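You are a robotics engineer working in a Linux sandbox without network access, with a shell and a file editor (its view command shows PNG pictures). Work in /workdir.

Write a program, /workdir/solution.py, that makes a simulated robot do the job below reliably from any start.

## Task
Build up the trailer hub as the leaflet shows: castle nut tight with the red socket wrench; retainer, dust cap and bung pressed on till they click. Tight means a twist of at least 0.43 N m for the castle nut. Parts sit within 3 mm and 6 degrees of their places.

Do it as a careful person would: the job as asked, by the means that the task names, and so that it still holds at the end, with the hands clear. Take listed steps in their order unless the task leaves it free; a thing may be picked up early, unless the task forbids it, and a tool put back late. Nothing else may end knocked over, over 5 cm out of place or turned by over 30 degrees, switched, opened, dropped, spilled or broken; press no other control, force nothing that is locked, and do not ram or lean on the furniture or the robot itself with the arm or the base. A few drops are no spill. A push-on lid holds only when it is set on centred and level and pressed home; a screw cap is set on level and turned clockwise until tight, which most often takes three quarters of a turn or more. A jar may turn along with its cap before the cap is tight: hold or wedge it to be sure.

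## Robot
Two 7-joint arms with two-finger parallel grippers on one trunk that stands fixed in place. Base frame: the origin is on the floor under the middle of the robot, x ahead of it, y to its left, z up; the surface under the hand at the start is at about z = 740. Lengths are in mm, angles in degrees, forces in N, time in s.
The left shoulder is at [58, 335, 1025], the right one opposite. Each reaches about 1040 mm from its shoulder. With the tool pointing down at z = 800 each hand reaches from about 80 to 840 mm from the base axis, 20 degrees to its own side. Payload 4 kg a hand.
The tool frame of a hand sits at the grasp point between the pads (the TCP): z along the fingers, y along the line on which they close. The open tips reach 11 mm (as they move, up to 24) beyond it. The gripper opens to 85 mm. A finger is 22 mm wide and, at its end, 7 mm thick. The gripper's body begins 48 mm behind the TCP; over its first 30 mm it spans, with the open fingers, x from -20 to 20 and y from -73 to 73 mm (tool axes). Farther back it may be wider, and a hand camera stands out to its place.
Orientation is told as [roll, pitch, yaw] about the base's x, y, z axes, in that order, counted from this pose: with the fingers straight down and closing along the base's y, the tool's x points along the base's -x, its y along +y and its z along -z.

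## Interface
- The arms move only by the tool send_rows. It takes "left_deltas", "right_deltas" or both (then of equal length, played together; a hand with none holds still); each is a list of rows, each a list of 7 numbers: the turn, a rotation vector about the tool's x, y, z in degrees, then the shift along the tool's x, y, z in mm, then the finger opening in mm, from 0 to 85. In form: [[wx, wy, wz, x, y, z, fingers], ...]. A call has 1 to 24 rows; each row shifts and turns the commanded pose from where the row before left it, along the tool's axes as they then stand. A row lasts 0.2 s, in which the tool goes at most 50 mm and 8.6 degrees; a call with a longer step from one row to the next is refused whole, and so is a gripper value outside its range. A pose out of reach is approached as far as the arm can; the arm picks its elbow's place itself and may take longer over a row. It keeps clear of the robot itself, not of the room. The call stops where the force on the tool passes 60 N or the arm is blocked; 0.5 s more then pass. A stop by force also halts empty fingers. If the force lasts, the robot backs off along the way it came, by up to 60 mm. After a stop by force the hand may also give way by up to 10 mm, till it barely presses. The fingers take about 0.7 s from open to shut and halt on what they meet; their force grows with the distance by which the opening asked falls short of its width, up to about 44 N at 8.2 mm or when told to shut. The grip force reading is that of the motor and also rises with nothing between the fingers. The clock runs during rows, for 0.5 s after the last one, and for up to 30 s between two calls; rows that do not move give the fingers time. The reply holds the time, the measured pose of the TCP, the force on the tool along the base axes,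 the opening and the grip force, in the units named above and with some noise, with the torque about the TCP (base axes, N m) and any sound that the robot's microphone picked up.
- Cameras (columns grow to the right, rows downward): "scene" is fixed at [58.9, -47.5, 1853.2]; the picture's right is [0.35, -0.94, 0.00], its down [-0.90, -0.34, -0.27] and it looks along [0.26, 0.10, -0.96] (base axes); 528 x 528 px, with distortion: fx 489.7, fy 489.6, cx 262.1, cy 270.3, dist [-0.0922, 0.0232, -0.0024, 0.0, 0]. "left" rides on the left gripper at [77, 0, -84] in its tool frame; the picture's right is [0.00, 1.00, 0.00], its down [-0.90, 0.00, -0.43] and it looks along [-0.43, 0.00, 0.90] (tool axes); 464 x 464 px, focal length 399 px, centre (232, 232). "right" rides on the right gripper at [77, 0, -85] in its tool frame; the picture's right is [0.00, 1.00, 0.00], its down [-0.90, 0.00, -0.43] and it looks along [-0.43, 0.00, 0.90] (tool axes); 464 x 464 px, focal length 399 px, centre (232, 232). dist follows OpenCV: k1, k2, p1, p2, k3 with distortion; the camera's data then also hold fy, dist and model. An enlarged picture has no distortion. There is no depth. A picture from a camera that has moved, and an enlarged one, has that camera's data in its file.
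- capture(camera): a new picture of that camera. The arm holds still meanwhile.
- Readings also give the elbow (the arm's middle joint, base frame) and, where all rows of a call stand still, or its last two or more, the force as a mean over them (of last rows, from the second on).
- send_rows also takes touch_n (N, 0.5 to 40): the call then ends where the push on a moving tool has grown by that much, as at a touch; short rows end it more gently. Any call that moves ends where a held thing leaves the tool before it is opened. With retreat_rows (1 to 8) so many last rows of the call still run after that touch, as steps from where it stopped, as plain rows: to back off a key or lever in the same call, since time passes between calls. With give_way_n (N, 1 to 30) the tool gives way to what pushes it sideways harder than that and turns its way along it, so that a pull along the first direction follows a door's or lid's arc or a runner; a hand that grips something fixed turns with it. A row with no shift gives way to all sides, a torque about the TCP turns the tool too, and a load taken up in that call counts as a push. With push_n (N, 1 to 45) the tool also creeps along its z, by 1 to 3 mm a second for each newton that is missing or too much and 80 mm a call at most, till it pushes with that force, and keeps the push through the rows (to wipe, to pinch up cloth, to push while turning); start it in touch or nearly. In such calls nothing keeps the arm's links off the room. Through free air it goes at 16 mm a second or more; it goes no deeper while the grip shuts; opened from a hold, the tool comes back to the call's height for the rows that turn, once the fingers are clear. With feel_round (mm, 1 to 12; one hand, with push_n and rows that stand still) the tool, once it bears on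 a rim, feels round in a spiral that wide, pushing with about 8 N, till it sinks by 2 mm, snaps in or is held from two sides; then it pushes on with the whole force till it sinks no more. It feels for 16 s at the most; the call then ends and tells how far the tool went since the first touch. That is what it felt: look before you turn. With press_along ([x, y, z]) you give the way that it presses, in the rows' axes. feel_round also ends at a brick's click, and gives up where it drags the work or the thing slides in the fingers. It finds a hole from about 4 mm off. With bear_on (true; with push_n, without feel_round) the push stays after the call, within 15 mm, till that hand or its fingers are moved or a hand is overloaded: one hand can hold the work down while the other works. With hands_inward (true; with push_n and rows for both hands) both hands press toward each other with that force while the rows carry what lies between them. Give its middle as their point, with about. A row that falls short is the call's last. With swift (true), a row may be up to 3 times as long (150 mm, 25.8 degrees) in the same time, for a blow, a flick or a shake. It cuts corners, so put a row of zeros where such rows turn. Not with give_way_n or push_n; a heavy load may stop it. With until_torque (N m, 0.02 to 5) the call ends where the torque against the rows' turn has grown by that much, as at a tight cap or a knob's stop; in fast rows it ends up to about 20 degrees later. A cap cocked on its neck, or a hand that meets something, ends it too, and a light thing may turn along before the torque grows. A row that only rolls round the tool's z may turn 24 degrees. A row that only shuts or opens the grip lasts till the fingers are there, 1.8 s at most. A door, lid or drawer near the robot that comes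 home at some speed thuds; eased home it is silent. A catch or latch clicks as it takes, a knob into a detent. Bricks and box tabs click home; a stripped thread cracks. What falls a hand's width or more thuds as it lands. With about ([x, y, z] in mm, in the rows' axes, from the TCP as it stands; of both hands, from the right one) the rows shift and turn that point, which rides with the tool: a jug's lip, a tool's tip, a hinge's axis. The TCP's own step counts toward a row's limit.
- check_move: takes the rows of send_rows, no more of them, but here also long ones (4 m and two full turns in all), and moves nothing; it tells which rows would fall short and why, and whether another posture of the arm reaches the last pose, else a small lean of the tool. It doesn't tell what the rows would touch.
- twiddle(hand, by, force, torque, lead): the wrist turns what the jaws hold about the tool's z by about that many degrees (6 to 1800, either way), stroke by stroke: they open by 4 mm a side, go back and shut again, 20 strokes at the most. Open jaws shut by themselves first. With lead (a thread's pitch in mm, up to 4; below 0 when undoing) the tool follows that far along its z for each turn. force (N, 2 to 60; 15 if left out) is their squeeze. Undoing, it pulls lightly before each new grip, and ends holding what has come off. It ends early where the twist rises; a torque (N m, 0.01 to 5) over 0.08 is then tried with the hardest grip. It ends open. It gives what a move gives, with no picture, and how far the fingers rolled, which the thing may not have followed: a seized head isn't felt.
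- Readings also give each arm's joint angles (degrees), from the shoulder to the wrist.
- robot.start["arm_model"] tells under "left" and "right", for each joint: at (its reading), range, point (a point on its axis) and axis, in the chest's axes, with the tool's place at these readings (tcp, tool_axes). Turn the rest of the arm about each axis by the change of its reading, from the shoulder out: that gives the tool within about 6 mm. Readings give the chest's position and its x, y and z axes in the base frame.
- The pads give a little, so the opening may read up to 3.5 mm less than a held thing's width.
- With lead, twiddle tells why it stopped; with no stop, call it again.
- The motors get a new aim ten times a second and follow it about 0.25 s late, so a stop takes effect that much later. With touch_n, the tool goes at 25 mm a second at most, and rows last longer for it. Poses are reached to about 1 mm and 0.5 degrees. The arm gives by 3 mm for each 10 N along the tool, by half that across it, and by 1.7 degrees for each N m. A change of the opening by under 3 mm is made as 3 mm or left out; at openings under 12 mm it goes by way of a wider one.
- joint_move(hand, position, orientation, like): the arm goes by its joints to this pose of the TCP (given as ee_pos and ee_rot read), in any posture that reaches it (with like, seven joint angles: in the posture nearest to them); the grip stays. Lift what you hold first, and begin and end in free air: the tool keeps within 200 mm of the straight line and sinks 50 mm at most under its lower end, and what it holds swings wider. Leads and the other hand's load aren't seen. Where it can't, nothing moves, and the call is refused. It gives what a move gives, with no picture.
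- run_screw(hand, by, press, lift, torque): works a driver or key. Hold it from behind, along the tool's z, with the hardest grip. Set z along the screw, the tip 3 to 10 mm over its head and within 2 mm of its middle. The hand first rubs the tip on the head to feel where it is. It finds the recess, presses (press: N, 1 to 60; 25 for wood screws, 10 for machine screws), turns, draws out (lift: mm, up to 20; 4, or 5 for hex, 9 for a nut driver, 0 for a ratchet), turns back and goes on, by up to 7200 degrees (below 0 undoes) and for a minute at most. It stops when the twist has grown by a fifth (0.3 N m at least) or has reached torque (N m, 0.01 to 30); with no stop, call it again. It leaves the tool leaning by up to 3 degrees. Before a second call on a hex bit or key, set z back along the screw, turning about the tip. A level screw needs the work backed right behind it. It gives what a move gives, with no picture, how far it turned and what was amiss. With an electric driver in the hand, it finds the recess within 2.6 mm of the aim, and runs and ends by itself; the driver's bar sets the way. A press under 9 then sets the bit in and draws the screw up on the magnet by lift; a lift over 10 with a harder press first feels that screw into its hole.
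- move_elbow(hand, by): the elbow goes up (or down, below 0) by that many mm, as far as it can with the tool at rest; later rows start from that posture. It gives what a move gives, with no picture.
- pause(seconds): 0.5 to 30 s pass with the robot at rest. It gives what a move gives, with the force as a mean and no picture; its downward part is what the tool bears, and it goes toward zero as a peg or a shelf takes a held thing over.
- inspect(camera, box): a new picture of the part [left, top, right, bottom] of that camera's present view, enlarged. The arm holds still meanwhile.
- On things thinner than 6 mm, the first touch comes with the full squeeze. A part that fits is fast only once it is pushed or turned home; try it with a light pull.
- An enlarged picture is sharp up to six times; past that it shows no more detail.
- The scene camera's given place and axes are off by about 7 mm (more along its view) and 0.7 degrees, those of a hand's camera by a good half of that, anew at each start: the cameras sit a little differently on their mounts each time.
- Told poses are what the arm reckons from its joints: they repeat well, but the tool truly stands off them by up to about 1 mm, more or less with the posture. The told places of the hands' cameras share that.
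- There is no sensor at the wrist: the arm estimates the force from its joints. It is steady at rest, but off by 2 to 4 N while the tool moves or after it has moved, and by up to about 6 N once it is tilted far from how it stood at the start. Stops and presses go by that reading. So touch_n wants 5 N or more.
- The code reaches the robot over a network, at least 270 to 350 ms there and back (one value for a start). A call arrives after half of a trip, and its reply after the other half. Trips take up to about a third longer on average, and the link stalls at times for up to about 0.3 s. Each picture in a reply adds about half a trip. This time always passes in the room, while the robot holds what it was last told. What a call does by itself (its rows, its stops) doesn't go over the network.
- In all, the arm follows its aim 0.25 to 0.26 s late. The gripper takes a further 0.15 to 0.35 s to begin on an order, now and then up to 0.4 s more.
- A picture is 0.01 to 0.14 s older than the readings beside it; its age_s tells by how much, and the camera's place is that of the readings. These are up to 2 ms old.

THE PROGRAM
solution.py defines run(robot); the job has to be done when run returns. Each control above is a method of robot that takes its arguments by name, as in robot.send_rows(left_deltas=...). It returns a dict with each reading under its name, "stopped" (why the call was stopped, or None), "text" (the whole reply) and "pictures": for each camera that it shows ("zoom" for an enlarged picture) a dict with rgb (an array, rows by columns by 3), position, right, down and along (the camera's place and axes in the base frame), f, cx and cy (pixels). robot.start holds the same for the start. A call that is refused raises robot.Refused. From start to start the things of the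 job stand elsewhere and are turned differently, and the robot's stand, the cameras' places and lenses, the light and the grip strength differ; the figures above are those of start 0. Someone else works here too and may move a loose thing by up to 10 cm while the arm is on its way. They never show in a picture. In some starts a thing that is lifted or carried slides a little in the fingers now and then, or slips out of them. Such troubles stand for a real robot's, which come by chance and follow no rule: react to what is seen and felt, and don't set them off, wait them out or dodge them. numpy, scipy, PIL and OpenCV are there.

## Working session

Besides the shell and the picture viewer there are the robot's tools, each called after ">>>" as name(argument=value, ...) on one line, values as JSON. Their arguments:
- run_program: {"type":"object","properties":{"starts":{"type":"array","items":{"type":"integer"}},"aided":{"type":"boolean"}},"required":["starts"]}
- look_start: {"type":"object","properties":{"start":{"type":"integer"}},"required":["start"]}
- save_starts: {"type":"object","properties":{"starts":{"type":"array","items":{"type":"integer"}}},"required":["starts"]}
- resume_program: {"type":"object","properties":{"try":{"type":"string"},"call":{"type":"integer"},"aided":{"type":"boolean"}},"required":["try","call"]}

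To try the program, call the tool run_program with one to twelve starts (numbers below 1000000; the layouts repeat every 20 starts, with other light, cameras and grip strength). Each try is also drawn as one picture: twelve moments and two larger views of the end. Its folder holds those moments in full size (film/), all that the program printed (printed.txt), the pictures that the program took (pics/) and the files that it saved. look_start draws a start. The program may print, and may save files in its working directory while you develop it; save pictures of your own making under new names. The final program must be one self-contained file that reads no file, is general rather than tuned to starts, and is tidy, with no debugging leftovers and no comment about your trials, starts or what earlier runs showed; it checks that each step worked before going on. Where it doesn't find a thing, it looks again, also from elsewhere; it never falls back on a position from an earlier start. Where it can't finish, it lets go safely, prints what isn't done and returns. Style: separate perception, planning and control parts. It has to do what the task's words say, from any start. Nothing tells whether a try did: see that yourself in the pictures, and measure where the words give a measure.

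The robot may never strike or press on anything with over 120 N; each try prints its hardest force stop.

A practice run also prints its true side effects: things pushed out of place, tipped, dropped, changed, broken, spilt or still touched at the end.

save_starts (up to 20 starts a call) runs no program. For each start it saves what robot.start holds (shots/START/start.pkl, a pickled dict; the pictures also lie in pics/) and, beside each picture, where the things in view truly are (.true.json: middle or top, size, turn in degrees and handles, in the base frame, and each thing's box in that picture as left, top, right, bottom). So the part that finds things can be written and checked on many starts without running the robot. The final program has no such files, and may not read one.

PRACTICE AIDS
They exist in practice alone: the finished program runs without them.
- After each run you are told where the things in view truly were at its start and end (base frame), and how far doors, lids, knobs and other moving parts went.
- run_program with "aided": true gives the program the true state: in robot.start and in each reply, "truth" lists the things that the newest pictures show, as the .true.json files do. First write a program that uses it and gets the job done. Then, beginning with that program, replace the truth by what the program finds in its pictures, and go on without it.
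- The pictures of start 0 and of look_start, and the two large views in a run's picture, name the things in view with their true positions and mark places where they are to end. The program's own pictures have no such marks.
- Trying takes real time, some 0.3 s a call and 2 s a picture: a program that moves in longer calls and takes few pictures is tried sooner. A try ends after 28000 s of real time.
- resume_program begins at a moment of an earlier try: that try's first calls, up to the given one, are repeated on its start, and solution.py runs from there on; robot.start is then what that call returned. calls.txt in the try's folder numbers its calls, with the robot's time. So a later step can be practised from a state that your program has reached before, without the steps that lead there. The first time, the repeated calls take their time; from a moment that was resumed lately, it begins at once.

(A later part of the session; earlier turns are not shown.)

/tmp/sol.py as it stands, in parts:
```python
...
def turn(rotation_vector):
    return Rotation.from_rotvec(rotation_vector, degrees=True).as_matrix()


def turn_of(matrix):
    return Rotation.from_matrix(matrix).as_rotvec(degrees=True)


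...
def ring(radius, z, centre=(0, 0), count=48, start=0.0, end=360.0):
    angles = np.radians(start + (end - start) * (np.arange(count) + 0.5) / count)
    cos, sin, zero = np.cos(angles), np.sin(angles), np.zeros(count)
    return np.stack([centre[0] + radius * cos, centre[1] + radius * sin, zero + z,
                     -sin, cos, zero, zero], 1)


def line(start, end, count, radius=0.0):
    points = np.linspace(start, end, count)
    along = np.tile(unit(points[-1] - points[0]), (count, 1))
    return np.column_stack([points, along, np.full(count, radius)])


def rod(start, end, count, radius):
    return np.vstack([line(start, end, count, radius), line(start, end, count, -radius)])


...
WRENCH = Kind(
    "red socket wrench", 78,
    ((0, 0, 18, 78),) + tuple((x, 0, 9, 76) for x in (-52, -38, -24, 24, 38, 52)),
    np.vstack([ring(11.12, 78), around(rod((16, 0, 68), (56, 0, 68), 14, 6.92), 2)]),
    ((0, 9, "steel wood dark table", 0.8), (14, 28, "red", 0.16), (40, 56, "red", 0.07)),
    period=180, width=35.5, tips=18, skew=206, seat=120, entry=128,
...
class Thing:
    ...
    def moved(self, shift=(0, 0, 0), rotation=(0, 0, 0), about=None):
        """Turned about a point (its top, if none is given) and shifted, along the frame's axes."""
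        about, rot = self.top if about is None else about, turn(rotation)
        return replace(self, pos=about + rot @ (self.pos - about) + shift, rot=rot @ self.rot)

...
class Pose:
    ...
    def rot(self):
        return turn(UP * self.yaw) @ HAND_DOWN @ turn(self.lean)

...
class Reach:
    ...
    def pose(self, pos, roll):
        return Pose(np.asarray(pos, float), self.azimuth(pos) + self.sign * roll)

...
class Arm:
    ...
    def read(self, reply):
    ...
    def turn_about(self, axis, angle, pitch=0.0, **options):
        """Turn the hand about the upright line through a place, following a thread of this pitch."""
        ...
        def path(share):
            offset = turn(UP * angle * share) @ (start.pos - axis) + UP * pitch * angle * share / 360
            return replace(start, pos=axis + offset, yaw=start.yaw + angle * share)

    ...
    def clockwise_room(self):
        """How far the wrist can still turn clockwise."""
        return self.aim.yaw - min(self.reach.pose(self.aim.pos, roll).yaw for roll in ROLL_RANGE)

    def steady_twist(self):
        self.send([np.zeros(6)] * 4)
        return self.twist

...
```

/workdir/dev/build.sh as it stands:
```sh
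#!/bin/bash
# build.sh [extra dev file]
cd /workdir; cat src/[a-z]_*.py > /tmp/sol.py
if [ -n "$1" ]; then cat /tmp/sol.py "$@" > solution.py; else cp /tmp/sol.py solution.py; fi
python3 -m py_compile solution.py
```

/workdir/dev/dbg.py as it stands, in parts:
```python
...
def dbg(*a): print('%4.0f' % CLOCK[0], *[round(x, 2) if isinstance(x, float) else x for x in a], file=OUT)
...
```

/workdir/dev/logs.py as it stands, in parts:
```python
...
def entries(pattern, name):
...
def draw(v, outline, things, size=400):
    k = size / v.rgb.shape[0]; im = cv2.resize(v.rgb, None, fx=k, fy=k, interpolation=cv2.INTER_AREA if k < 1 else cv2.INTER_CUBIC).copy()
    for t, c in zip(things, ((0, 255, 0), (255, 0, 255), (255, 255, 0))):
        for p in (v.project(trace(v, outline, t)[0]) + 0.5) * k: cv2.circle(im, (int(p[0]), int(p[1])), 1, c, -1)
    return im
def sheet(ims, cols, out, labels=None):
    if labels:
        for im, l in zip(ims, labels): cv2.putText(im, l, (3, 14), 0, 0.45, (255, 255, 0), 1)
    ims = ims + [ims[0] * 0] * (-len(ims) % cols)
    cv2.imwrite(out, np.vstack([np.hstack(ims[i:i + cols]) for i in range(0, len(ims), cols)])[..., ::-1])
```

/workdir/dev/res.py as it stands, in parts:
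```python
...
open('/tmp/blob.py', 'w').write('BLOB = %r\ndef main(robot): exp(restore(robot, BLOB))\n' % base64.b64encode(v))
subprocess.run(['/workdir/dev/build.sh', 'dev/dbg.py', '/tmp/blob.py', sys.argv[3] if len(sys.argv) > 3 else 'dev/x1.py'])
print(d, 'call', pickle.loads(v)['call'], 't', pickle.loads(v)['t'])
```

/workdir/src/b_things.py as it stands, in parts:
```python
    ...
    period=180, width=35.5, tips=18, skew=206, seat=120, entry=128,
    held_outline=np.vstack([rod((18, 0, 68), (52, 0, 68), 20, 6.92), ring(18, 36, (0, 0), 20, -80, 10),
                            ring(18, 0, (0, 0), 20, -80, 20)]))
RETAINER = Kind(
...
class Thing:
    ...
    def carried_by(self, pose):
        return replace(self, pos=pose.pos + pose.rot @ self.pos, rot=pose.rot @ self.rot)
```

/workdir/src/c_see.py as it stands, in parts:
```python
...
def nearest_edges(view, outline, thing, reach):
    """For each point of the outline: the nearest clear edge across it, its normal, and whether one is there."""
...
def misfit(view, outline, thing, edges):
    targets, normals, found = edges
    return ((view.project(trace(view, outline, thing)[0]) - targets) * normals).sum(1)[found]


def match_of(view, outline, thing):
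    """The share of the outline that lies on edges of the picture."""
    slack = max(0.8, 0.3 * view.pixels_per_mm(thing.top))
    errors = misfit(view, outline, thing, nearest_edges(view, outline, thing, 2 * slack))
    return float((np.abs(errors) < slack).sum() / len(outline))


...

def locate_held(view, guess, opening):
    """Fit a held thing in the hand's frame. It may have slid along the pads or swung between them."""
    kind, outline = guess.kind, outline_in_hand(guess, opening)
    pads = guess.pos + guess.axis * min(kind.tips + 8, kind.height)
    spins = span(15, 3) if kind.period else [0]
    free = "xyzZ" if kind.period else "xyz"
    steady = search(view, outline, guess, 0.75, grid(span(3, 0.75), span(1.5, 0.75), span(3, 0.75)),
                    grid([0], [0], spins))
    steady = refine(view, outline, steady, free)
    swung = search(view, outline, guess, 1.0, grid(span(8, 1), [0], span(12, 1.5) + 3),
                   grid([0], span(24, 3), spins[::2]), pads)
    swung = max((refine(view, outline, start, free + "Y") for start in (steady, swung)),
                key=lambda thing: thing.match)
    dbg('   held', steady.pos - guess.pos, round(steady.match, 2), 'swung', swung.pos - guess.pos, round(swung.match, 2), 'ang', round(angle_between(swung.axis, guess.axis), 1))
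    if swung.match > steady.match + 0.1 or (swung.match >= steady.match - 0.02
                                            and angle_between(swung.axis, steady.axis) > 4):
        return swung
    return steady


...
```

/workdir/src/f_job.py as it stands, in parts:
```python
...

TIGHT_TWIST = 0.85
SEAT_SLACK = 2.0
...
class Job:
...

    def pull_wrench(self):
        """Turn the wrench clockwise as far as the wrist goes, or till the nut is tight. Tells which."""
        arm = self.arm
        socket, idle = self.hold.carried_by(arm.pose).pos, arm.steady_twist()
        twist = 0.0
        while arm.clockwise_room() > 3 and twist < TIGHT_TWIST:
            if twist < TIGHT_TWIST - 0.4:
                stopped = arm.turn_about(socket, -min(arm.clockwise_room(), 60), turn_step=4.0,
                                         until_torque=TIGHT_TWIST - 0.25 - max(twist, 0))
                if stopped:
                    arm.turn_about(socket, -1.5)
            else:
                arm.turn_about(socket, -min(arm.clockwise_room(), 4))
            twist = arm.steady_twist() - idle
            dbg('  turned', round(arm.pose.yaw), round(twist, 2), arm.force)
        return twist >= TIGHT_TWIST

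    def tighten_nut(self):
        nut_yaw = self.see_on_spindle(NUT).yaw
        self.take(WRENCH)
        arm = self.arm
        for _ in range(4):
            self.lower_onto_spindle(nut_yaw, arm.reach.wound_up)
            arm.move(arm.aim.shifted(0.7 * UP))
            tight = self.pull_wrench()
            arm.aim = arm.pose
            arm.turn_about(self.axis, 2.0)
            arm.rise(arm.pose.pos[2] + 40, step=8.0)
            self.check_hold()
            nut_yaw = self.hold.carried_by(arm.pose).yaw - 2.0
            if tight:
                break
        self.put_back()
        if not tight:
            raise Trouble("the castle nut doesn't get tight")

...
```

```bash
cd /workdir; cat runs/032*/dbg.txt
```

```text
 512    held [ 0.3 -0.5 -1.1] 0.95 swung [ 0.2 -0.5 -1. ] 0.94 ang 0.3
 512   hold 0.95 [ 0.3 -0.5 -1.1] e(-0.6 0.1 1.5 y0 t0)
 522   lowered 131.9 [ -0.5   0.4 -17.1] [2.4 0.8 3.5] e(-1.7 1.1 -27.1 y0 t0)
 532   started 130.2 [ 1.9 -3.1 -5.2] -0.05
 537    on spindle castle nut [-0.7  0.1 11.1] 0.94 along 1.5 tilt 0.2
 537   seen 0.94 over seat 9.9 e(-0.2 -0.4 0.4 y0 t0)
 621    twiddle [530.   -0.2 894.5] [-0.2  0.3  0. ] 167.5 {'stopped': None, 'time': 621.1, 'fingers rolled': 930.0, 'strokes': 6}
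 624    on spindle castle nut [-0.5  0.4  5.8] 0.95 along 1.4 tilt 0.2
 624   seen 0.95 over seat 4.5 e(-0.2 -0.4 0.0 y-0 t0)
 699    twiddle [530.6  -0.2 891.4] [-0.5 -0.3  0. ] -11.4 {'stopped': 'the twist at the wrist rose to the torque asked for', 'time': 699.2, 'fingers rolled': 560.0, 'strokes': 6}
 702    on spindle castle nut [ 1.2 -0.6  3.4] 0.9 along 2.8 tilt 0.9
 702   seen 0.9 over seat 1.0 e(-0.2 -0.4 -0.5 y-1 t0)
 704    on spindle castle nut [ 1.2 -0.6  3.5] 0.89 along 2.8 tilt 0.8
 704   seen 0.89 over seat 1.0 e(-0.2 -0.4 -0.5 y-1 t0)
 704   grasp right [ 535.6 -368.3  740. ] roll 126 lean 0.0 gap 48
 714   grasp right [ 537.5 -368.2  740. ] roll 126 lean 0.0 gap 48
 721   close 0.99 e(0.7 -0.3 0.0 y-0 t0) moved [ 0.1 -0.1  0. ]
 729   gripped [-0.2 -0.4  0.5] 34.7 [ 0.4 -1.2  2. ]
 738    held [ 0.6 -0.2 -1.1] 0.82 swung [-0.8 -0.1 -2.8] 0.96 ang 3.0
 738   hold 0.96 [-0.8 -0.1 -2.8] e(-1.5 0.5 2.7 y1 t0)
 748   lowered 124.3 [ -0.5   0.2 -24.8] [-1.9  0.7  1.5] e(-0.4 0.4 -35.7 y-1 t0)
 756   turned -82 0.07 [-2.7  2.6 -3.3]
 762   turned -143 0.06 [-3.5  0.7 -1.5]
 768   turned -202 0.26 [-4.   1.4 -2.6]
 775   turned -262 0.14 [-4.3 -1.8 -1.4]
 780   turned -296 0.35 [-4.9 -1.5 -3.8]
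 783    held [ 1.3 -1.   1.7] 0.8 swung [-0.1 -1.  -0.3] 0.96 ang 3.2
 783   hold 0.96 [-0.1 -1.  -0.3] e(0.2 -2.6 2.8 y1 t1)
 796    held [-0.9  0.4 -0. ] 0.96 swung [-0.8  0.4  0.2] 0.95 ang 0.3
 796   hold 0.96 [-0.9  0.4 -0. ] e(-1.3 -0.4 3.4 y1 t3)
 804   lowered 134.6 [  0.5  -0.1 -14.4] [ 1.4 -1.4  0.4] e(-2.4 -1.0 -20.4 y2 t3)
 815    stop [533.7   0.4 904.7] [-0.1  0.2 -0.4] stopped in row 4 (right hand): it sank and bears again, or is held from two sides; the com
 816   felt 126.3 [ -0.3   0.4 -22.7] [-0.8 -0.1 -0.1]
 826   turned -58 0.25 [-3.2 -2.6 -2.8]
 828    stop [531.7  -2.1 905.7] [-0.2 -2.3 -1. ] stopped in row 4 (right hand): the torque grew by the amount asked; the commanded pose is 
 831   turned -70 0.56 [0.6 0.  1.1]
 834   turned -72 2.13 [1.5 0.8 0.3]
 837    stop [531.   -1.7 907.3] [ 3.2 -1.1  2.6] stopped in row 5 (right hand): the arm was blocked; the commanded pose is now the measured
 839    held [-0.4  2.  -0.4] 0.75 swung [0.3 2.  0.7] 0.86 ang 2.2
 839   hold 0.86 [0.3 2.  0.7] e(0.7 1.9 2.9 y2 t2)
 843    held [ 1.1  0.6 -0.2] 0.95 swung [ 1.1  0.6 -0.3] 0.93 ang 0.1
 843   hold 0.95 [ 1.1  0.6 -0.2] e(2.8 1.2 3.1 y2 t3)
 852    held [ 0.5 -0.3  0. ] 0.86 swung [ 0.5 -0.3  0.1] 0.89 ang 0.2
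 852   hold 0.86 [ 0.5 -0.3  0. ] e(3.1 1.3 3.1 y2 t3)
 861 ([530.0, 0.0, 866.0], -34.0, 0) ([530.0, 0.0, 825.0], -2.0, 0)
```

```bash
cd /workdir; cat > /tmp/t.py <<'E'
import sys; sys.path.insert(0,'/workdir/dev')
from logs import *
ims=[];ls=[]
for d,v,a,tr,t in entries('032*','locate_held'):
    g=a[0]; k=g.kind
    if k is not WRENCH or not(t<740 or 850<t): continue
    if t<740: g0=g
    print(g.pos,g.yaw,g.axis)
    o=np.vstack([k.held_outline, ring(11.12,78), rod((-0,0,40),(0,0,70),10,11.1), rod((-0,0,2),(0,0,34),10,18)])
    ims.append(draw(v,o,[g0 if t<740 else replace(g0,rot=g.rot@turn(turn_of(g.rot.T@g0.rot)*(1,1,0)))],760))
sheet(ims,2,'/tmp/h.png')
E
python3 /tmp/t.py
```

```text
[ 0.7  0.  41.4] -26.32607913458446 [-0.  0. -1.]
[ 0.4  2.  38.7] -36.89662865710769 [ 0.1 -0.  -1. ]
```

View /tmp/h.png

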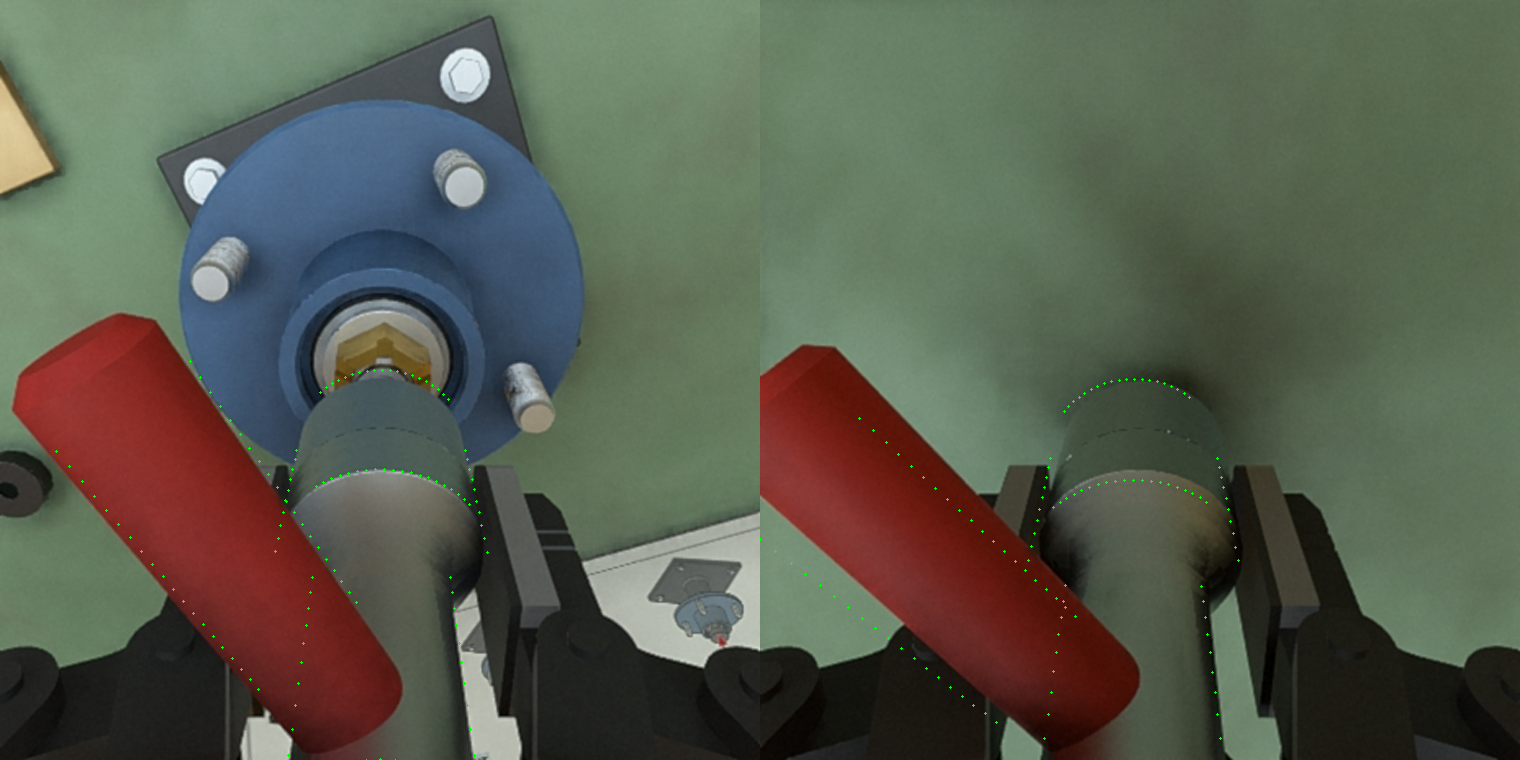

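```bash
cd /workdir; cat > /tmp/t.py <<'E'
import sys; sys.path.insert(0,'/workdir/dev')
from logs import *
D=[]
for d,v,a,tr,t in entries('0[23][82]*','locate_held'):
    if a[0].kind is WRENCH and (d[:3],round(t)) in (('028',800),('032',738)): D.append((v,a[0]))
def out(p):
    return np.vstack([rod((18,0,p[0]),(54,0,p[0]),20,p[1]), ring(17.7,p[2],(0,0),20,-80,10), ring(17.7,p[3],(0,0),20,-80,20), line((0,0,42),(0,0,60),8,p[4])])
for sgn in (1,-1):
  p=np.array([68,7.2,36,2,11*sgn,0,0,0,0.])
  for reach in (12,8,4,3,2):
    T=lambda p,i: D[i][1].moved((0,p[5+i],0),(0,0,p[7+i]))
    E=[nearest_edges(v,out(p),T(p,i),reach) for i,(v,g) in enumerate(D)]
    r=least_squares(lambda q: np.concatenate([misfit(v,out(q),T(q,i),E[i]) for i,(v,g) in enumerate(D)]+[0.01*(q-p)]),p,loss='cauchy')
    p=r.x
  print(np.round(p,2).tolist(),r.cost,[match_of(v,out(p),T(p,i)) for i,(v,g) in enumerate(D)])
  sheet([draw(v,out(p),[T(p,i)],600) for i,(v,g) in enumerate(D)],2,'/tmp/h%d.png'%sgn)
E
python3 /tmp/t.py
```

```text
[68.71, 6.95, 35.41, 2.77, 11.05, -0.78, -0.24, 0.21, 0.02] 14.068817923221603 [0.9545454545454546, 0.9090909090909091]
[68.68, 6.96, 35.38, 2.78, -11.0, -0.74, -0.32, 0.15, 0.1] 13.061435355715588 [0.8863636363636364, 0.8409090909090909]
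```

```bash
cd /workdir; python3 - <<'E'
def sub(f,a,b):
    s=open(f).read(); assert s.count(a)==1,(f,a,s.count(a)); open(f,'w').write(s.replace(a,b))
sub('src/b_things.py','''np.vstack([rod((18, 0, 68), (52, 0, 68), 20, 6.92), ring(18, 36, (0, 0), 20, -80, 10),
                            ring(18, 0, (0, 0), 20, -80, 20)]))''','''np.vstack([rod((18, 0, 68.7), (52, 0, 68.7), 20, 6.95), line((0, 0, 42), (0, 0, 60), 8, 11),
                            ring(17.7, 35.4, (0, 0), 20, -80, 10), ring(17.7, 2.8, (0, 0), 20, -80, 20)]))''')
s=open('src/f_job.py').read()
i=s.index('    def pull_wrench'); j=s.index('    def tighten_nut')
s=s[:i]+'''    def pull_wrench(self):
        """Turn the wrench clockwise as far as the wrist goes, or till the nut is tight. Tells which."""
        arm = self.arm
        socket, idle = self.hold.carried_by(arm.pose).pos, arm.steady_twist()
        twist = 0.0
        while arm.clockwise_room() > 3 and twist < TIGHT_TWIST:
            if twist < TIGHT_TWIST / 2:
                arm.turn_about(socket, -min(arm.clockwise_room(), 28), turn_step=1.25,
                               until_torque=0.7 * TIGHT_TWIST - max(twist, 0))
            else:
                arm.turn_about(socket, -1.0)
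            twist = arm.steady_twist() - idle
            dbg('  turned', round(arm.pose.yaw, 1), round(twist, 2), arm.force)
        arm.turn_about(socket, 1.5 + 2.5 * max(twist, 0))
        dbg('  eased', round(arm.pose.yaw, 1), round(arm.twist - idle, 2), arm.force)
        return twist >= TIGHT_TWIST

'''+s[j:]
open('src/f_job.py','w').write(s)
sub('src/f_job.py','''            arm.aim = arm.pose
            arm.turn_about(self.axis, 2.0)
''','')
sub('src/f_job.py','TIGHT_TWIST = 0.85','TIGHT_TWIST = 0.9')
E
dev/build.sh dev/dbg.py
```

```text
(no output)
```

>>> run_program(starts=[0,1,2,3,5,6,7,8], aided=true)

```text
start 0: the program ran to its end; ended at 1332 s after 717 calls; force stops 0; side effects: none; picture: runs/033_start0/film.png
truly, at the start (base frame, mm): grease seal middle [604.0, 178.0, 744.0], turned 43.0 degrees; large bearing middle [652.0, 421.0, 747.0], turned 26.0 degrees; hub casting middle [384.0, 294.0, 775.0], turned -169.0 degrees; small bearing middle [601.0, 302.0, 747.0], turned -155.0 degrees; spindle washer middle [370.0, 10.0, 760.0], turned -90.0 degrees; castle nut middle [279.0, 25.0, 747.0], turned 102.0 degrees; nut retainer middle [296.0, -225.0, 746.0], turned 55.0 degrees; dust cap middle [341.0, 102.0, 759.0], turned -121.0 degrees; rubber bung middle [514.0, 10.0, 747.0], turned -176.0 degrees; red socket wrench middle [552.0, -115.0, 779.0], turned -115.0 degrees; trailer hub leaflet middle [779.0, 132.0, 873.0], turned -83.0 degrees
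truly, at the end (base frame, mm): hub casting middle [480.0, 150.0, 825.0], turned 176.0 degrees; castle nut middle [480.0, 150.0, 866.0], turned 175.0 degrees; dust cap middle [480.0, 150.0, 875.0], turned 141.0 degrees; rubber bung middle [480.0, 150.0, 897.0], turned -85.0 degrees

start 1: the program ran to its end; ended at 1399 s after 777 calls; force stops 0; side effects: none; picture: runs/033_start1/film.png
truly, at the start (base frame, mm): grease seal middle [427.0, 334.0, 744.0], turned 51.0 degrees; large bearing middle [388.0, 157.0, 747.0], turned 66.0 degrees; hub casting middle [513.0, 179.0, 775.0], turned -5.0 degrees; small bearing middle [632.0, 407.0, 747.0], turned -15.0 degrees; spindle washer middle [470.0, -90.0, 760.0], turned -90.0 degrees; castle nut middle [719.0, 1.0, 747.0], turned 129.0 degrees; nut retainer middle [448.0, -8.0, 746.0], turned 52.0 degrees; dust cap middle [584.0, -230.0, 759.0], turned 29.0 degrees; rubber bung middle [516.0, -372.0, 747.0], turned 126.0 degrees
truly, at the end (base frame, mm): hub casting middle [580.0, 50.0, 825.0], turned -4.0 degrees; small bearing middle [580.0, 50.0, 848.0], turned -49.0 degrees; spindle washer middle [580.0, 50.0, 857.0], turned -106.0 degrees; castle nut middle [580.0, 50.0, 866.0], turned -134.0 degrees; dust cap middle [580.0, 50.0, 875.0], turned 54.0 degrees; rubber bung middle [580.0, 50.0, 897.0], turned 165.0 degrees; red socket wrench middle [694.0, -320.0, 779.0], turned -114.0 degrees

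start 2: the program ran to its end; ended at 197 s after 103 calls; force stops 0; side effects: none; picture: runs/033_start2/film.png
truly, at the start (base frame, mm): grease seal middle [420.0, 236.0, 744.0], turned -170.0 degrees; large bearing middle [283.0, 174.0, 747.0], turned 13.0 degrees; hub casting middle [425.0, 386.0, 775.0], turned -27.0 degrees; small bearing middle [291.0, 406.0, 747.0], turned 40.0 degrees; spindle washer middle [320.0, -90.0, 760.0], turned -90.0 degrees; castle nut middle [402.0, -62.0, 747.0], turned 33.0 degrees; nut retainer middle [269.0, -192.0, 746.0], turned -75.0 degrees; dust cap middle [303.0, -290.0, 759.0], turned 9.0 degrees; rubber bung middle [481.0, -131.0, 747.0], turned -53.0 degrees; red socket wrench middle [495.0, -286.0, 779.0], turned -102.0 degrees
truly, at the end (base frame, mm): grease seal middle [420.0, 236.0, 744.0], turned -170.0 degrees; large bearing middle [283.0, 174.0, 747.0], turned 13.0 degrees; hub casting middle [425.0, 386.0, 775.0], turned -27.0 degrees; small bearing middle [291.0, 406.0, 747.0], turned 40.0 degrees; spindle washer middle [320.0, -90.0, 760.0], turned -90.0 degrees; castle nut middle [402.0, -62.0, 747.0], turned 33.0 degrees; nut retainer middle [269.0, -192.0, 746.0], turned -75.0 degrees; dust cap middle [303.0, -290.0, 759.0], turned 9.0 degrees; rubber bung middle [481.0, -131.0, 747.0], turned -53.0 degrees; red socket wrench middle [495.0, -286.0, 779.0], turned -102.0 degrees; trailer hub leaflet middle [750.0, 37.0, 873.0], turned -105.0 degrees
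 File "solution.py", line 1153, in take
    if self.try_grasp(kind):
       ~~~~~~~~~~~~~~^^^^^^
  File "solution.py", line 1119, in try_grasp
    pose = self.hover_over(kind)
  File "solution.py", line 1104, in hover_over
    thing = self.find(kind)
  File "solution.py", line 1086, in find
    raise Trouble(f"the {kind.name} isn't to be seen")
<run_path>.Trouble: the grease seal isn't to be seen

start 3: the program ran to its end; ended at 1246 s after 651 calls; force stops 0; side effects: none; picture: runs/033_start3/film.png
truly, at the start (base frame, mm): grease seal middle [371.0, 58.0, 744.0], turned 30.0 degrees; large bearing middle [605.0, 149.0, 747.0], turned -60.0 degrees; hub casting middle [461.0, 200.0, 775.0], turned 21.0 degrees; small bearing middle [483.0, 354.0, 747.0], turned -139.0 degrees; spindle washer middle [420.0, -140.0, 760.0], turned -90.0 degrees; castle nut middle [358.0, -87.0, 747.0], turned 48.0 degrees; nut retainer middle [510.0, -236.0, 746.0], turned 118.0 degrees; dust cap middle [386.0, -253.0, 759.0], turned 164.0 degrees; rubber bung middle [617.0, -194.0, 747.0], turned -100.0 degrees; red socket wrench middle [597.0, -336.0, 779.0], turned -107.0 degrees
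truly, at the end (base frame, mm): hub casting middle [530.0, 0.0, 825.0], turned -1.0 degrees; castle nut middle [530.0, 0.0, 866.0], turned 176.0 degrees; dust cap middle [530.0, 0.0, 875.0], turned -175.0 degrees; rubber bung middle [530.0, 0.0, 896.0], turned -100.0 degrees; red socket wrench middle [597.0, -336.0, 779.0], turned -107.0 degrees

start 5: the program ran to its end; ended at 381 s after 209 calls; force stops 0; side effects: none; picture: runs/033_start5/film.png
truly, at the start (base frame, mm): grease seal middle [305.0, 168.0, 744.0], turned -99.0 degrees; large bearing middle [272.0, 343.0, 747.0], turned 162.0 degrees; hub casting middle [459.0, 186.0, 775.0], turned 55.0 degrees; small bearing middle [350.0, 325.0, 747.0], turned -85.0 degrees; spindle washer middle [320.0, -140.0, 760.0], turned -90.0 degrees; castle nut middle [580.0, 5.0, 747.0], turned 58.0 degrees; nut retainer middle [471.0, -163.0, 746.0], turned 110.0 degrees; dust cap middle [299.0, -274.0, 759.0], turned -4.0 degrees; rubber bung middle [544.0, -67.0, 747.0], turned 47.0 degrees; red socket wrench middle [564.0, -317.0, 779.0], turned -89.0 degrees; trailer hub leaflet middle [744.0, 8.0, 873.0], turned -85.0 degrees
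truly, at the end (base frame, mm): grease seal middle [430.0, 0.0, 794.0], turned -125.0 degrees; large bearing middle [393.0, 247.0, 759.0], turned -131.0 degrees; hub casting middle [459.0, 186.0, 775.0], turned 55.0 degrees; small bearing middle [350.0, 326.0, 747.0], turned -86.0 degrees; spindle washer middle [320.0, -140.0, 760.0], turned -90.0 degrees; castle nut middle [580.0, 5.0, 747.0], turned 58.0 degrees; nut retainer middle [471.0, -163.0, 746.0], turned 110.0 degrees; dust cap middle [299.0, -274.0, 759.0], turned -4.0 degrees; rubber bung middle [544.0, -67.0, 747.0], turned 47.0 degrees; red socket wrench middle [564.0, -317.0, 779.0], turned -89.0 degrees; trailer hub leaflet middle [744.0, 8.0, 873.0], turned -85.0 degrees
ile "solution.py", line 1153, in take
    if self.try_grasp(kind):
       ~~~~~~~~~~~~~~^^^^^^
  File "solution.py", line 1119, in try_grasp
    pose = self.hover_over(kind)
  File "solution.py", line 1104, in hover_over
    thing = self.find(kind)
  File "solution.py", line 1086, in find
    raise Trouble(f"the {kind.name} isn't to be seen")
<run_path>.Trouble: the large bearing isn't to be seen

start 6: the program ran to its end; ended at 467 s after 266 calls; force stops 0; side effects: none; picture: runs/033_start6/film.png
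truly, at the start (base frame, mm): grease seal middle [368.0, 46.0, 744.0], turned -139.0 degrees; large bearing middle [483.0, 178.0, 747.0], turned -71.0 degrees; hub casting middle [525.0, 337.0, 775.0], turned 174.0 degrees; small bearing middle [414.0, 161.0, 747.0], turned 64.0 degrees; spindle washer middle [420.0, -90.0, 760.0], turned -90.0 degrees; castle nut middle [595.0, -128.0, 747.0], turned -70.0 degrees; nut retainer middle [389.0, -249.0, 746.0], turned 130.0 degrees; dust cap middle [482.0, -233.0, 759.0], turned -149.0 degrees; rubber bung middle [354.0, -122.0, 747.0], turned 136.0 degrees; red socket wrench middle [637.0, -283.0, 779.0], turned -97.0 degrees
truly, at the end (base frame, mm): 
ile "solution.py", line 1153, in take
    if self.try_grasp(kind):
       ~~~~~~~~~~~~~~^^^^^^
  File "solution.py", line 1119, in try_grasp
    pose = self.hover_over(kind)
  File "solution.py", line 1104, in hover_over
    thing = self.find(kind)
  File "solution.py", line 1086, in find
    raise Trouble(f"the {kind.name} isn't to be seen")
<run_path>.Trouble: the small bearing isn't to be seen

start 7: the program ran to its end; ended at 1100 s after 576 calls; force stops 0; side effects: none; picture: runs/033_start7/film.png
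truly, at the start (base frame, mm): grease seal middle [332.0, -4.0, 744.0], turned -108.0 degrees; large bearing middle [403.0, 82.0, 747.0], turned -60.0 degrees; hub casting middle [538.0, 218.0, 775.0], turned 77.0 degrees; small bearing middle [404.0, 272.0, 747.0], turned 67.0 degrees; spindle washer middle [370.0, -190.0, 760.0], turned -90.0 degrees; castle nut middle [620.0, -114.0, 747.0], turned 34.0 degrees; nut retainer middle [436.0, -322.0, 746.0], turned -72.0 degrees; dust cap middle [374.0, -427.0, 759.0], turned 113.0 degrees; rubber bung middle [307.0, -105.0, 747.0], turned 136.0 degrees; red socket wrench middle [531.0, -262.0, 779.0], turned -124.0 degrees; trailer hub leaflet middle [773.0, -162.0, 873.0], turned -86.0 degrees
truly, at the end (base frame, mm): hub casting middle [480.0, -51.0, 825.0], turned 91.0 degrees; dust cap middle [480.0, -51.0, 875.0], turned 163.0 degrees; rubber bung middle [480.0, -51.0, 896.0], turned 153.0 degrees; red socket wrench middle [529.0, -261.0, 779.0], turned -125.0 degrees

start 8: the program ran to its end; ended at 1476 s after 808 calls; force stops 0; side effects: none; picture: runs/033_start8/film.png
truly, at the start (base frame, mm): grease seal middle [393.0, 391.0, 744.0], turned 26.0 degrees; large bearing middle [437.0, 79.0, 747.0], turned 171.0 degrees; hub casting middle [613.0, 269.0, 775.0], turned -44.0 degrees; small bearing middle [581.0, 98.0, 747.0], turned 35.0 degrees; spindle washer middle [420.0, -190.0, 760.0], turned -90.0 degrees; castle nut middle [543.0, -192.0, 747.0], turned -25.0 degrees; nut retainer middle [436.0, -291.0, 746.0], turned 5.0 degrees; dust cap middle [673.0, -107.0, 759.0], turned 62.0 degrees; rubber bung middle [550.0, -442.0, 747.0], turned -129.0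 degrees; red socket wrench middle [476.0, -413.0, 779.0], turned -83.0 degrees
truly, at the end (base frame, mm): hub casting middle [530.0, -50.0, 825.0], turned -5.0 degrees; spindle washer middle [530.0, -51.0, 857.0], turned -162.0 degrees; castle nut middle [530.0, -50.0, 866.0], turned 172.0 degrees; nut retainer middle [530.0, -50.0, 871.0], turned 78.0 degrees; dust cap middle [530.0, -50.0, 875.0], turned 73.0 degrees; rubber bung middle [530.0, -50.0, 896.0], turned -89.0 degrees; red socket wrench middle [476.0, -414.0, 779.0], turned -83.0 degrees
```

```bash
cd /workdir; for s in 2 5 6; do echo "--- $s"; grep -v '^ *File\|^    \S\|^      ' runs/033_start$s/dbg.txt | cut -c1-330 | tail -22; done; grep -h -B1 -A2 'SLIPPED' runs/033_start[01378]/dbg.txt | cut -c1-250
```

```text
--- 2
  36 leaflet (array([710., 252.]), array([ 610., -144.]))
  36 survey [('spindl', 1.0, 'e(0.3 -4.3 0.0 t0)'), ('hub ca', 0.99, 'e(-2.5 -6.3 0.0 y-0 t0)'), ('red so', 0.97, 'e(0.7 -4.4 0.0 y0 t0)'), ('dust c', 0.96, 'e(-2.1 -5.6 0.0 t0)'), ('small ', 0.96, 'e(-2.8 -6.1 0.5 t0)'), ('rubber', 0.94, 'e(1.3 -5.3 0.0 t0)'), ('castle', 0.93, 'e(-2.7 -6.8 0.0 y-4 t0)'), ('grease', 0.87, 'e(-2.
  64    calib [-2.3 -2.1  2.2 -0.3 -0.2 -0.   2.6  4.7 -0.2] [0.97, 0.97, 0.88, 0.96, 1.0, 1.0] [array([-0. , -0.1]), array([0. , 0.1]), array([ 0.2, -0.1])]
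  64 axis right [430.8  48.5 740. ] -0.31
  90    calib [-5.2 -4.5 -1.4 -0.5 -0.1 -0.1 -1.2  0.9  0.4] [0.99, 0.99, 0.87, 0.96, 1.0, 1.0] [array([ 0.4, -0.2]), array([ 0.2, -0.1]), array([ 0.1, -0.1])]
  90 axis left [429.6  49.4 740. ] 0.05
  90 == grease seal
  90   grasp left [417.6 229.4 740. ] roll 150 lean 0.0 gap 32
  94   grasp left [419.5 236.  740. ] roll 150 lean 0.0 gap 26
 105   close 0.66 e(-0.5 -0.2 0.0 t0) moved [-0.  -0.2  0. ]
 105   grasp failed
 108   grasp left [419.5 236.  740. ] roll 150 lean 0.0 gap 26
 109   not there grease seal
 134 survey [('spindl', 0.98, 'e(0.6 -0.3 0.0 t0)'), ('hub ca', 0.97, 'e(-0.2 -0.5 0.0 y-0 t0)'), ('red so', 0.97, 'e(-0.4 -1.6 0.0 y0 t0)'), ('dust c', 0.97, 'e(-1.4 -0.4 0.0 t0)'), ('small ', 0.9, 'e(-1.6 -0.4 0.5 t0)'), ('rubber', 0.94, 'e(0.4 -0.1 0.0 t0)'), ('castle', 0.82, 'e(0.9 -0.3 0.0 y-13 t0)'), ('large ', 0.68, 'e(-1
 166 survey [('spindl', 0.99, 'e(-0.0 -0.5 0.0 t0)'), ('hub ca', 0.99, 'e(-0.5 -0.4 0.0 y-0 t0)'), ('red so', 0.97, 'e(-0.4 -0.3 0.0 y0 t0)'), ('dust c', 0.96, 'e(-2.1 -1.0 0.0 t0)'), ('small ', 0.68, 'e(-2.1 -0.1 0.5 t0)'), ('rubber', 0.96, 'e(1.7 -1.8 0.0 t0)'), ('castle', 0.95, 'e(-1.0 -0.1 0.0 y5 t0)'), ('large ', 0.84, 'e(-
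 196 survey [('spindl', 1.0, 'e(0.3 -0.7 0.0 t0)'), ('hub ca', 1.0, 'e(-0.1 -0.6 0.0 y-0 t0)'), ('red so', 0.98, 'e(0.5 -1.7 0.0 y0 t0)'), ('dust c', 0.96, 'e(-1.7 -0.9 0.0 t0)'), ('small ', 0.93, 'e(-1.5 -0.4 0.5 t0)'), ('rubber', 0.92, 'e(0.8 -1.9 0.0 t0)'), ('castle', 0.95, 'e(-1.8 -0.5 0.0 y-3 t0)'), ('large ', 0.82, 'e(-2.1
 196 Traceback (most recent call last):
<run_path>.Trouble: the grease seal isn't to be seen

--- 5
 230    on spindle grease seal [ 0.2  0.1 -1.1] 0.76 along 0.7 tilt 0.6
 230   seen 0.76 over seat -1.7 e(0.7 0.5 -1.2 t0)
 230 == large bearing
 230   grasp right [267.  350.6 740. ] roll 220 lean 0.0 gap 25
 235   grasp right [273.1 342.3 740. ] roll 220 lean 0.0 gap 25
 245   close 0.0 e(-11.9 -45.7 0.5 t0) moved [3. 3. 0.]
 245   grasp failed
 248   grasp right [273.1 342.3 740. ] roll 220 lean 0.0 gap 25
 249   grasp left [289.9 391.7 740. ] roll 160 lean -5.0 gap 30
 262   grasp left [287.9 391.9 740. ] roll 160 lean -5.0 gap 31
 273   close 1.0 e(1.3 0.8 0.5 t0) moved [ 1.4 -0.1  0. ]
 288   gripped [-0.4  0.   0.1] 41.9 [ 0.7 -1.3 -2.1]
 293     ['heard: thud']
 293    stop [374.4 320.  959.4] [ 0.7 -1.8 -1.1] stopped in row 4 (left hand): the held thing left the tool; the commanded pose is now the 
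 293   SLIPPED [374.4 320.  959.4] 13.3
 295   now [([340.0, 356.0, 759.0], -149.0, 108)]
 321 survey [('spindl', 0.98, 'e(0.5 -0.1 0.0 t0)'), ('dust c', 0.96, 'e(-0.5 0.4 0.0 t0)'), ('castle', 0.89, 'e(-0.2 0.2 0.0 y0 t0)'), ('rubber', 0.94, 'e(1.1 1.7 0.0 t0)'), ('nut re', 0.85, 'e(-0.6 1.2 0.0 t0)'), ('red so', 0.99, 'e(1.0 1.9 0.0 y1 t0)'), ('hub ca', 0.97, 'e(0.7 1.3 0.0 y-0 t0)'), ('small ', 0.74, 'e(0.6 0.7 0.
 350 survey [('spindl', 1.0, 'e(0.1 0.3 0.0 t0)'), ('dust c', 0.97, 'e(0.5 -0.3 0.0 t0)'), ('castle', 0.92, 'e(-0.4 0.3 0.0 y-0 t0)'), ('rubber', 0.94, 'e(1.0 1.2 0.0 t0)'), ('nut re', 0.86, 'e(0.3 1.5 0.0 t0)'), ('red so', 0.97, 'e(0.6 0.9 0.0 y1 t0)'), ('hub ca', 1.0, 'e(0.8 1.4 0.0 y-0 t0)'), ('small ', 0.73, 'e(0.3 0.7 0.5 t
 381 survey [('spindl', 0.99, 'e(-0.4 0.2 0.0 t0)'), ('dust c', 0.96, 'e(-0.2 -0.2 0.0 t0)'), ('castle', 0.72, 'e(0.2 1.7 0.0 y-1 t0)'), ('rubber', 0.94, 'e(-0.4 1.7 0.0 t0)'), ('nut re', 0.88, 'e(-0.2 1.4 0.0 t0)'), ('red so', 0.94, 'e(1.4 1.9 0.0 y1 t0)'), ('hub ca', 0.99, 'e(0.8 1.5 0.0 y-0 t0)'), ('small ', 0.7, 'e(1.0 0.9 0
 381 Traceback (most recent call last):
<run_path>.Trouble: the large bearing isn't to be seen

--- 6
 319   hold 0.76 [ 0.1 -0.3 -0.3] e(-0.0 0.6 -0.0 y2 t0)
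 329   lowered 50.5 [  0.8   0.7 -98.5] [ 0.8 -0.4 -4.8] e(-0.0 1.9 -108.5 y2 t0)
 333    on spindle hub casting [ 0.3  0.7 -0. ] 0.94 along 0.7 tilt 0.2
 333   seen 0.94 over seat -0.7 e(0.1 -0.3 -0.7 y2 t0)
 349    pressed [530.   48.5 881.5] [-0.3 -0.2 15.4] 44.4 False
 351   left -0.3
 354    on spindle hub casting [ 0.6  0.7 -0.3] 0.94 along 0.4 tilt 0.2
 354   seen 0.94 over seat -0.6 e(0.7 -0.2 -0.6 y2 t0)
 354 == small bearing
 354   grasp left [419.7 156.5 740. ] roll 200 lean 0.0 gap 25
 359   grasp left [414.2 159.3 740. ] roll 200 lean 0.0 gap 27
 369   close 1.0 e(0.3 0.1 0.5 t0) moved [0.1 1.8 0. ]
 379   gripped [-0.1  0.1  0.4] 38.8 [ 2.1 -1.6  1.5]
 382    stop [414.8 161.2 900.3] [ 1.7 -2.7 -0.4] stopped in row 4 (left hand): the held thing left the tool; the commanded pose is now the 
 382   SLIPPED [414.8 161.2 900.3] 8.0
 385   now [([414.0, 161.0, 747.0], 64.0, 0)]
 410 survey [('spindl', 0.98, 'e(0.3 -0.3 0.0 t0)'), ('red so', 0.91, 'e(0.6 -0.8 0.0 y0 t0)'), ('rubber', 0.92, 'e(0.7 -0.6 0.0 t0)'), ('dust c', 0.96, 'e(-0.1 -1.0 0.0 t0)'), ('nut re', 0.8, 'e(0.5 -0.3 0.0 t0)'), ('castle', 0.91, 'e(0.4 -0.8 0.0 y-1 t0)')]
 438 survey [('spindl', 0.99, 'e(0.4 -0.6 0.0 t0)'), ('red so', 0.91, 'e(0.4 -0.6 0.0 y0 t0)'), ('rubber', 0.91, 'e(5.2 -4.4 0.0 t0)'), ('dust c', 0.95, 'e(-0.1 -0.4 0.0 t0)'), ('nut re', 0.83, 'e(0.2 -0.4 0.0 t0)'), ('castle', 0.94, 'e(1.0 -1.0 0.0 y-2 t0)')]
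 466 survey [('spindl', 1.0, 'e(0.5 -0.2 0.0 t0)'), ('red so', 0.97, 'e(1.0 -1.1 0.0 y1 t0)'), ('rubber', 0.84, 'e(3.0 -0.3 0.0 t0)'), ('dust c', 0.95, 'e(0.3 -1.3 0.0 t0)'), ('nut re', 0.84, 'e(0.2 -0.5 0.0 t0)'), ('castle', 0.96, 'e(0.7 -0.9 0.0 y2 t0)')]
 466 Traceback (most recent call last):
<run_path>.Trouble: the small bearing isn't to be seen
```

```bash
cd /workdir; for s in 0 1 3 7 8; do echo "--- $s"; grep -E 'failed|not there|posture|felt|left [2-9]|  hold 0\.[0-7]|  close 0\.[0-8]|seen 0\.[0-6]|eased|twiddle|SLIP|thud|crack' runs/033_start$s/dbg.txt | cut -c1-150 | sed 's/the twist at the wrist rose to the torque asked for/rose/'; done; sed -n 5,45p runs/033_start5/dbg.txt | cut -c1-140
```

```text
--- 0
 107   close 0.77 e(-0.0 0.1 0.0 t0) moved [ 0.5 -0.8  0. ]
 144   seen 0.54 over seat 4.3 e(1.4 0.1 0.8 t11)
 578    twiddle [480.4 150.  893.7] [-0.3 -0.9  0. ] 173.2 {'stopped': None, 'time': 577.8, 'fingers rolled': 950.0, 'strokes': 6}
 652    twiddle [480.  150.5 891. ] [ 0.9 -0.5  0. ] 58.4 {'stopped': None, 'time': 652.5, 'fingers rolled': 645.0, 'strokes': 5}
 718   felt 121.2 [ -1.6  -0.3 -27.9] [-2.  -0.7  3.9]
1062   eased -278.5 -0.35 [-1.2  1.1 -3.6]
1094   felt 120.1 [ -2.3  -1.  -28.8] [-2.9 -0.6  3.3]
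1107   eased 22.9 -0.02 [-1.4  0.9 -3.4]
--- 1
 106   close 0.8 e(0.7 0.3 0.0 t0) moved [ 0.2 -0.   0. ]
 125   hold 0.71 [-1.  -0.5  0. ] e(-0.1 0.3 -0.0 t1)
 137   seen 0.42 over seat 1.9 e(0.7 -0.2 -1.6 t7)
 245   close 0.86 e(0.3 0.7 0.0 y1 t0) moved [0.2 0.2 0. ]
 457   close 0.0 e(25.5 -80.7 0.0 y5 t0) moved [ 8. -8.  0.]
 457   grasp failed
 604    twiddle [580.2  49.9 894.2] [ 0.7  0.3 -0. ] 160.0 {'stopped': None, 'time': 604.3, 'fingers rolled': 920.0, 'strokes': 6}
 675    twiddle [580.1  49.5 890.2] [0.3 0.3 0. ] 45.0 {'stopped': None, 'time': 675.0, 'fingers rolled': 592.0, 'strokes': 5}
 799   eased -294.4 0.02 [-4.2 -5.6 -0.7]
 830   felt 119.9 [ -1.6  -0.3 -29.1] [-1.2 -1.3  3.5]
1194   eased -107.2 -0.22 [-0.7 -0.4 -2.1]
--- 3
 105   close 0.82 e(1.6 -0.2 0.0 t0) moved [-0.2 -0.   0. ]
 131   seen 0.66 over seat 4.2 e(1.0 0.2 -1.3 t7)
 148   left 3.7
 151   seen 0.59 over seat 2.0 e(-0.0 1.1 -1.5 t10)
 266   close 0.84 e(0.7 0.1 0.0 y-0 t0) moved [0.3 0.2 0. ]
 590    twiddle [530.2   0.2 893.2] [-0.  -0.6 -0. ] 166.3 {'stopped': None, 'time': 590.4, 'fingers rolled': 930.0, 'strokes': 6}
 661    twiddle [530.5  -0.  889.7] [ 0.3 -0.4 -0. ] 2.3 {'stopped': None, 'time': 661.3, 'fingers rolled': 533.0, 'strokes': 5}
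 736   felt 120.2 [ -1.2   1.1 -28.8] [0.6 4.  7.2]
 807   eased -295.2 -0.05 [2.  5.3 3.1]
 834   felt 119.7 [ -1.5   1.1 -29.3] [-2.4  0.2  5.1]
1025   eased -157.0 0.01 [-0.1  0.5 -3.9]
1226   seen 0.42 over seat 0.5 e(-1.9 0.2 -3.5 t15)
--- 7
 106   close 0.89 e(0.3 -0.2 0.0 t0) moved [-0.3 -0.   0. ]
 141   seen 0.59 over seat 1.4 e(-0.9 0.7 -2.1 t9)
 158   left 2.7
 161   seen 0.68 over seat 0.5 e(-0.8 0.2 -3.0 t10)
 278   close 0.84 e(1.0 -0.1 0.0 y-1 t0) moved [0.2 0.1 0. ]
 594    twiddle [479.9 -49.8 893.3] [-0.3  0.2  0. ] -175.3 {'stopped': None, 'time': 594.4, 'fingers rolled': 950.0, 'strokes': 6}
 657    twiddle [479.7 -49.9 890.1] [ 0.  0. -0.] -112.2 {'stopped': 'rose', 'time': 656.8, 'fingers ro
 708   felt 117.9 [ -2.1   1.  -31. ] [ 0.  -1.3  5. ]
 788   eased -296.6 -0.06 [ 2.2 -1.8 -0.5]
 815   felt 119.9 [ -1.7  -0.3 -29. ] [-1.4 -2.3  6.6]
 893   eased -104.8 0.08 [-1.2 -1.1  0. ]
1081   seen 0.53 over seat -2.3 e(-1.3 0.7 -6.3 t26)
--- 8
 110   close 0.88 e(0.8 -0.4 0.0 t0) moved [0.2 0.4 0. ]
 128   hold 0.74 [-0.4  0.4  0.3] e(-0.3 -0.5 -0.1 t0)
 162   left 3.0
 614    twiddle [530.2 -50.3 894.5] [ 0.1 -0.3  0. ] -171.8 {'stopped': None, 'time': 614.0, 'fingers rolled': 940.0, 'strokes': 6}
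 685    twiddle [530.2 -50.5 891.4] [-0.2 -0.8  0. ] -30.9 {'stopped': None, 'time': 685.4, 'fingers rolled': 560.0, 'strokes': 5}
 742   felt 120.1 [ -2.2   0.6 -28.9] [-1.2 -3.1  6.2]
 824   eased -300.0 -0.21 [-2.2 -1.   4.3]
 854   felt 119.8 [ -1.6   0.3 -29.2] [-2.3 -2.6  4.8]
1267   eased -99.9 -0.12 [-1.8 -0.6 -1.8]
  99 axis right [430.7   0.5 740. ] 0.29
 127    calib [ 3.1 -3.   7.9 -0.1  0.  -0.   0.7 -0.4 -0.2] [0.96, 0.96, 0.83, 0.96, 1.0, 1.0] [array([ 0. , -0.1]), array([-0.2, -0. ]), a
 127 axis left [431.3   0.1 740. ] 0.11
 127 == grease seal
 127   grasp right [302.6 172.  740. ] roll 180 lean 0.0 gap 31
 140   grasp right [306.4 169.1 740. ] roll 180 lean 0.0 gap 28
 150   close 0.78 e(1.3 1.0 0.0 t0) moved [-0.1 -0.1  0. ]
 158    stop [306.1 169.2 762.6] [ 0.2 -0.7  0.9] stopped in row 1 (right hand): the held thing left the tool; the commanded pose is now the
 158   gripped [-0.2  0.2  0.1] 38.4 [ 0.2 -0.7  0.9]
 165    held [-0.2  0.   1.1] 0.74 swung [0.8 0.  0. ] 0.83 ang 1.9
 165   hold 0.74 [-0.2  0.   1.1] e(0.6 0.1 -0.6 t0)
 176   lowered 72.3 [  0.6  -0.3 -76.7] [0.  0.3 0.2] e(1.2 0.2 -85.7 t0)
 182    on spindle grease seal [1.2 0.3 3.2] 0.61 along 3.1 tilt 6.3
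 182   seen 0.61 over seat 0.4 e(0.1 0.1 -3.1 t11)
 196    pressed [426.9  -2.1 826.1] [-4.1 -1.1 22.6] 36.3 False
 200   left 2.6
 203    on spindle grease seal [0.2 0.3 3. ] 0.66 along 0.9 tilt 1.7
 203   seen 0.66 over seat 2.1 e(0.6 0.6 -1.4 t10)
 224    pressed [426.4  -3.4 822.1] [-5.1 -4.5 45.6] 37.2 False
 227   left -1.4
 230    on spindle grease seal [ 0.2  0.1 -1.1] 0.76 along 0.7 tilt 0.6
 230   seen 0.76 over seat -1.7 e(0.7 0.5 -1.2 t0)
 230 == large bearing
 230   grasp right [267.  350.6 740. ] roll 220 lean 0.0 gap 25
 235   grasp right [273.1 342.3 740. ] roll 220 lean 0.0 gap 25
 245   close 0.0 e(-11.9 -45.7 0.5 t0) moved [3. 3. 0.]
 245   grasp failed
 248   grasp right [273.1 342.3 740. ] roll 220 lean 0.0 gap 25
 249   grasp left [289.9 391.7 740. ] roll 160 lean -5.0 gap 30
 262   grasp left [287.9 391.9 740. ] roll 160 lean -5.0 gap 31
 273   close 1.0 e(1.3 0.8 0.5 t0) moved [ 1.4 -0.1  0. ]
 288   gripped [-0.4  0.   0.1] 41.9 [ 0.7 -1.3 -2.1]
 293     ['heard: thud']
 293    stop [374.4 320.  959.4] [ 0.7 -1.8 -1.1] stopped in row 4 (left hand): the held thing left the tool; the commanded pose is now the 
 293   SLIPPED [374.4 320.  959.4] 13.3
 295   now [([340.0, 356.0, 759.0], -149.0, 108)]
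 321 survey [('spindl', 0.98, 'e(0.5 -0.1 0.0 t0)'), ('dust c', 0.96, 'e(-0.5 0.4 0.0 t0)'), ('castle', 0.89, 'e(-0.2 0.2 0.0 y0 t0)'), ('ru
 350 survey [('spindl', 1.0, 'e(0.1 0.3 0.0 t0)'), ('dust c', 0.97, 'e(0.5 -0.3 0.0 t0)'), ('castle', 0.92, 'e(-0.4 0.3 0.0 y-0 t0)'), ('rub
 381 survey [('spindl', 0.99, 'e(-0.4 0.2 0.0 t0)'), ('dust c', 0.96, 'e(-0.2 -0.2 0.0 t0)'), ('castle', 0.72, 'e(0.2 1.7 0.0 y-1 t0)'), ('r
 381 Traceback (most recent call last):
  File "solution.py", line 1450, in run
```

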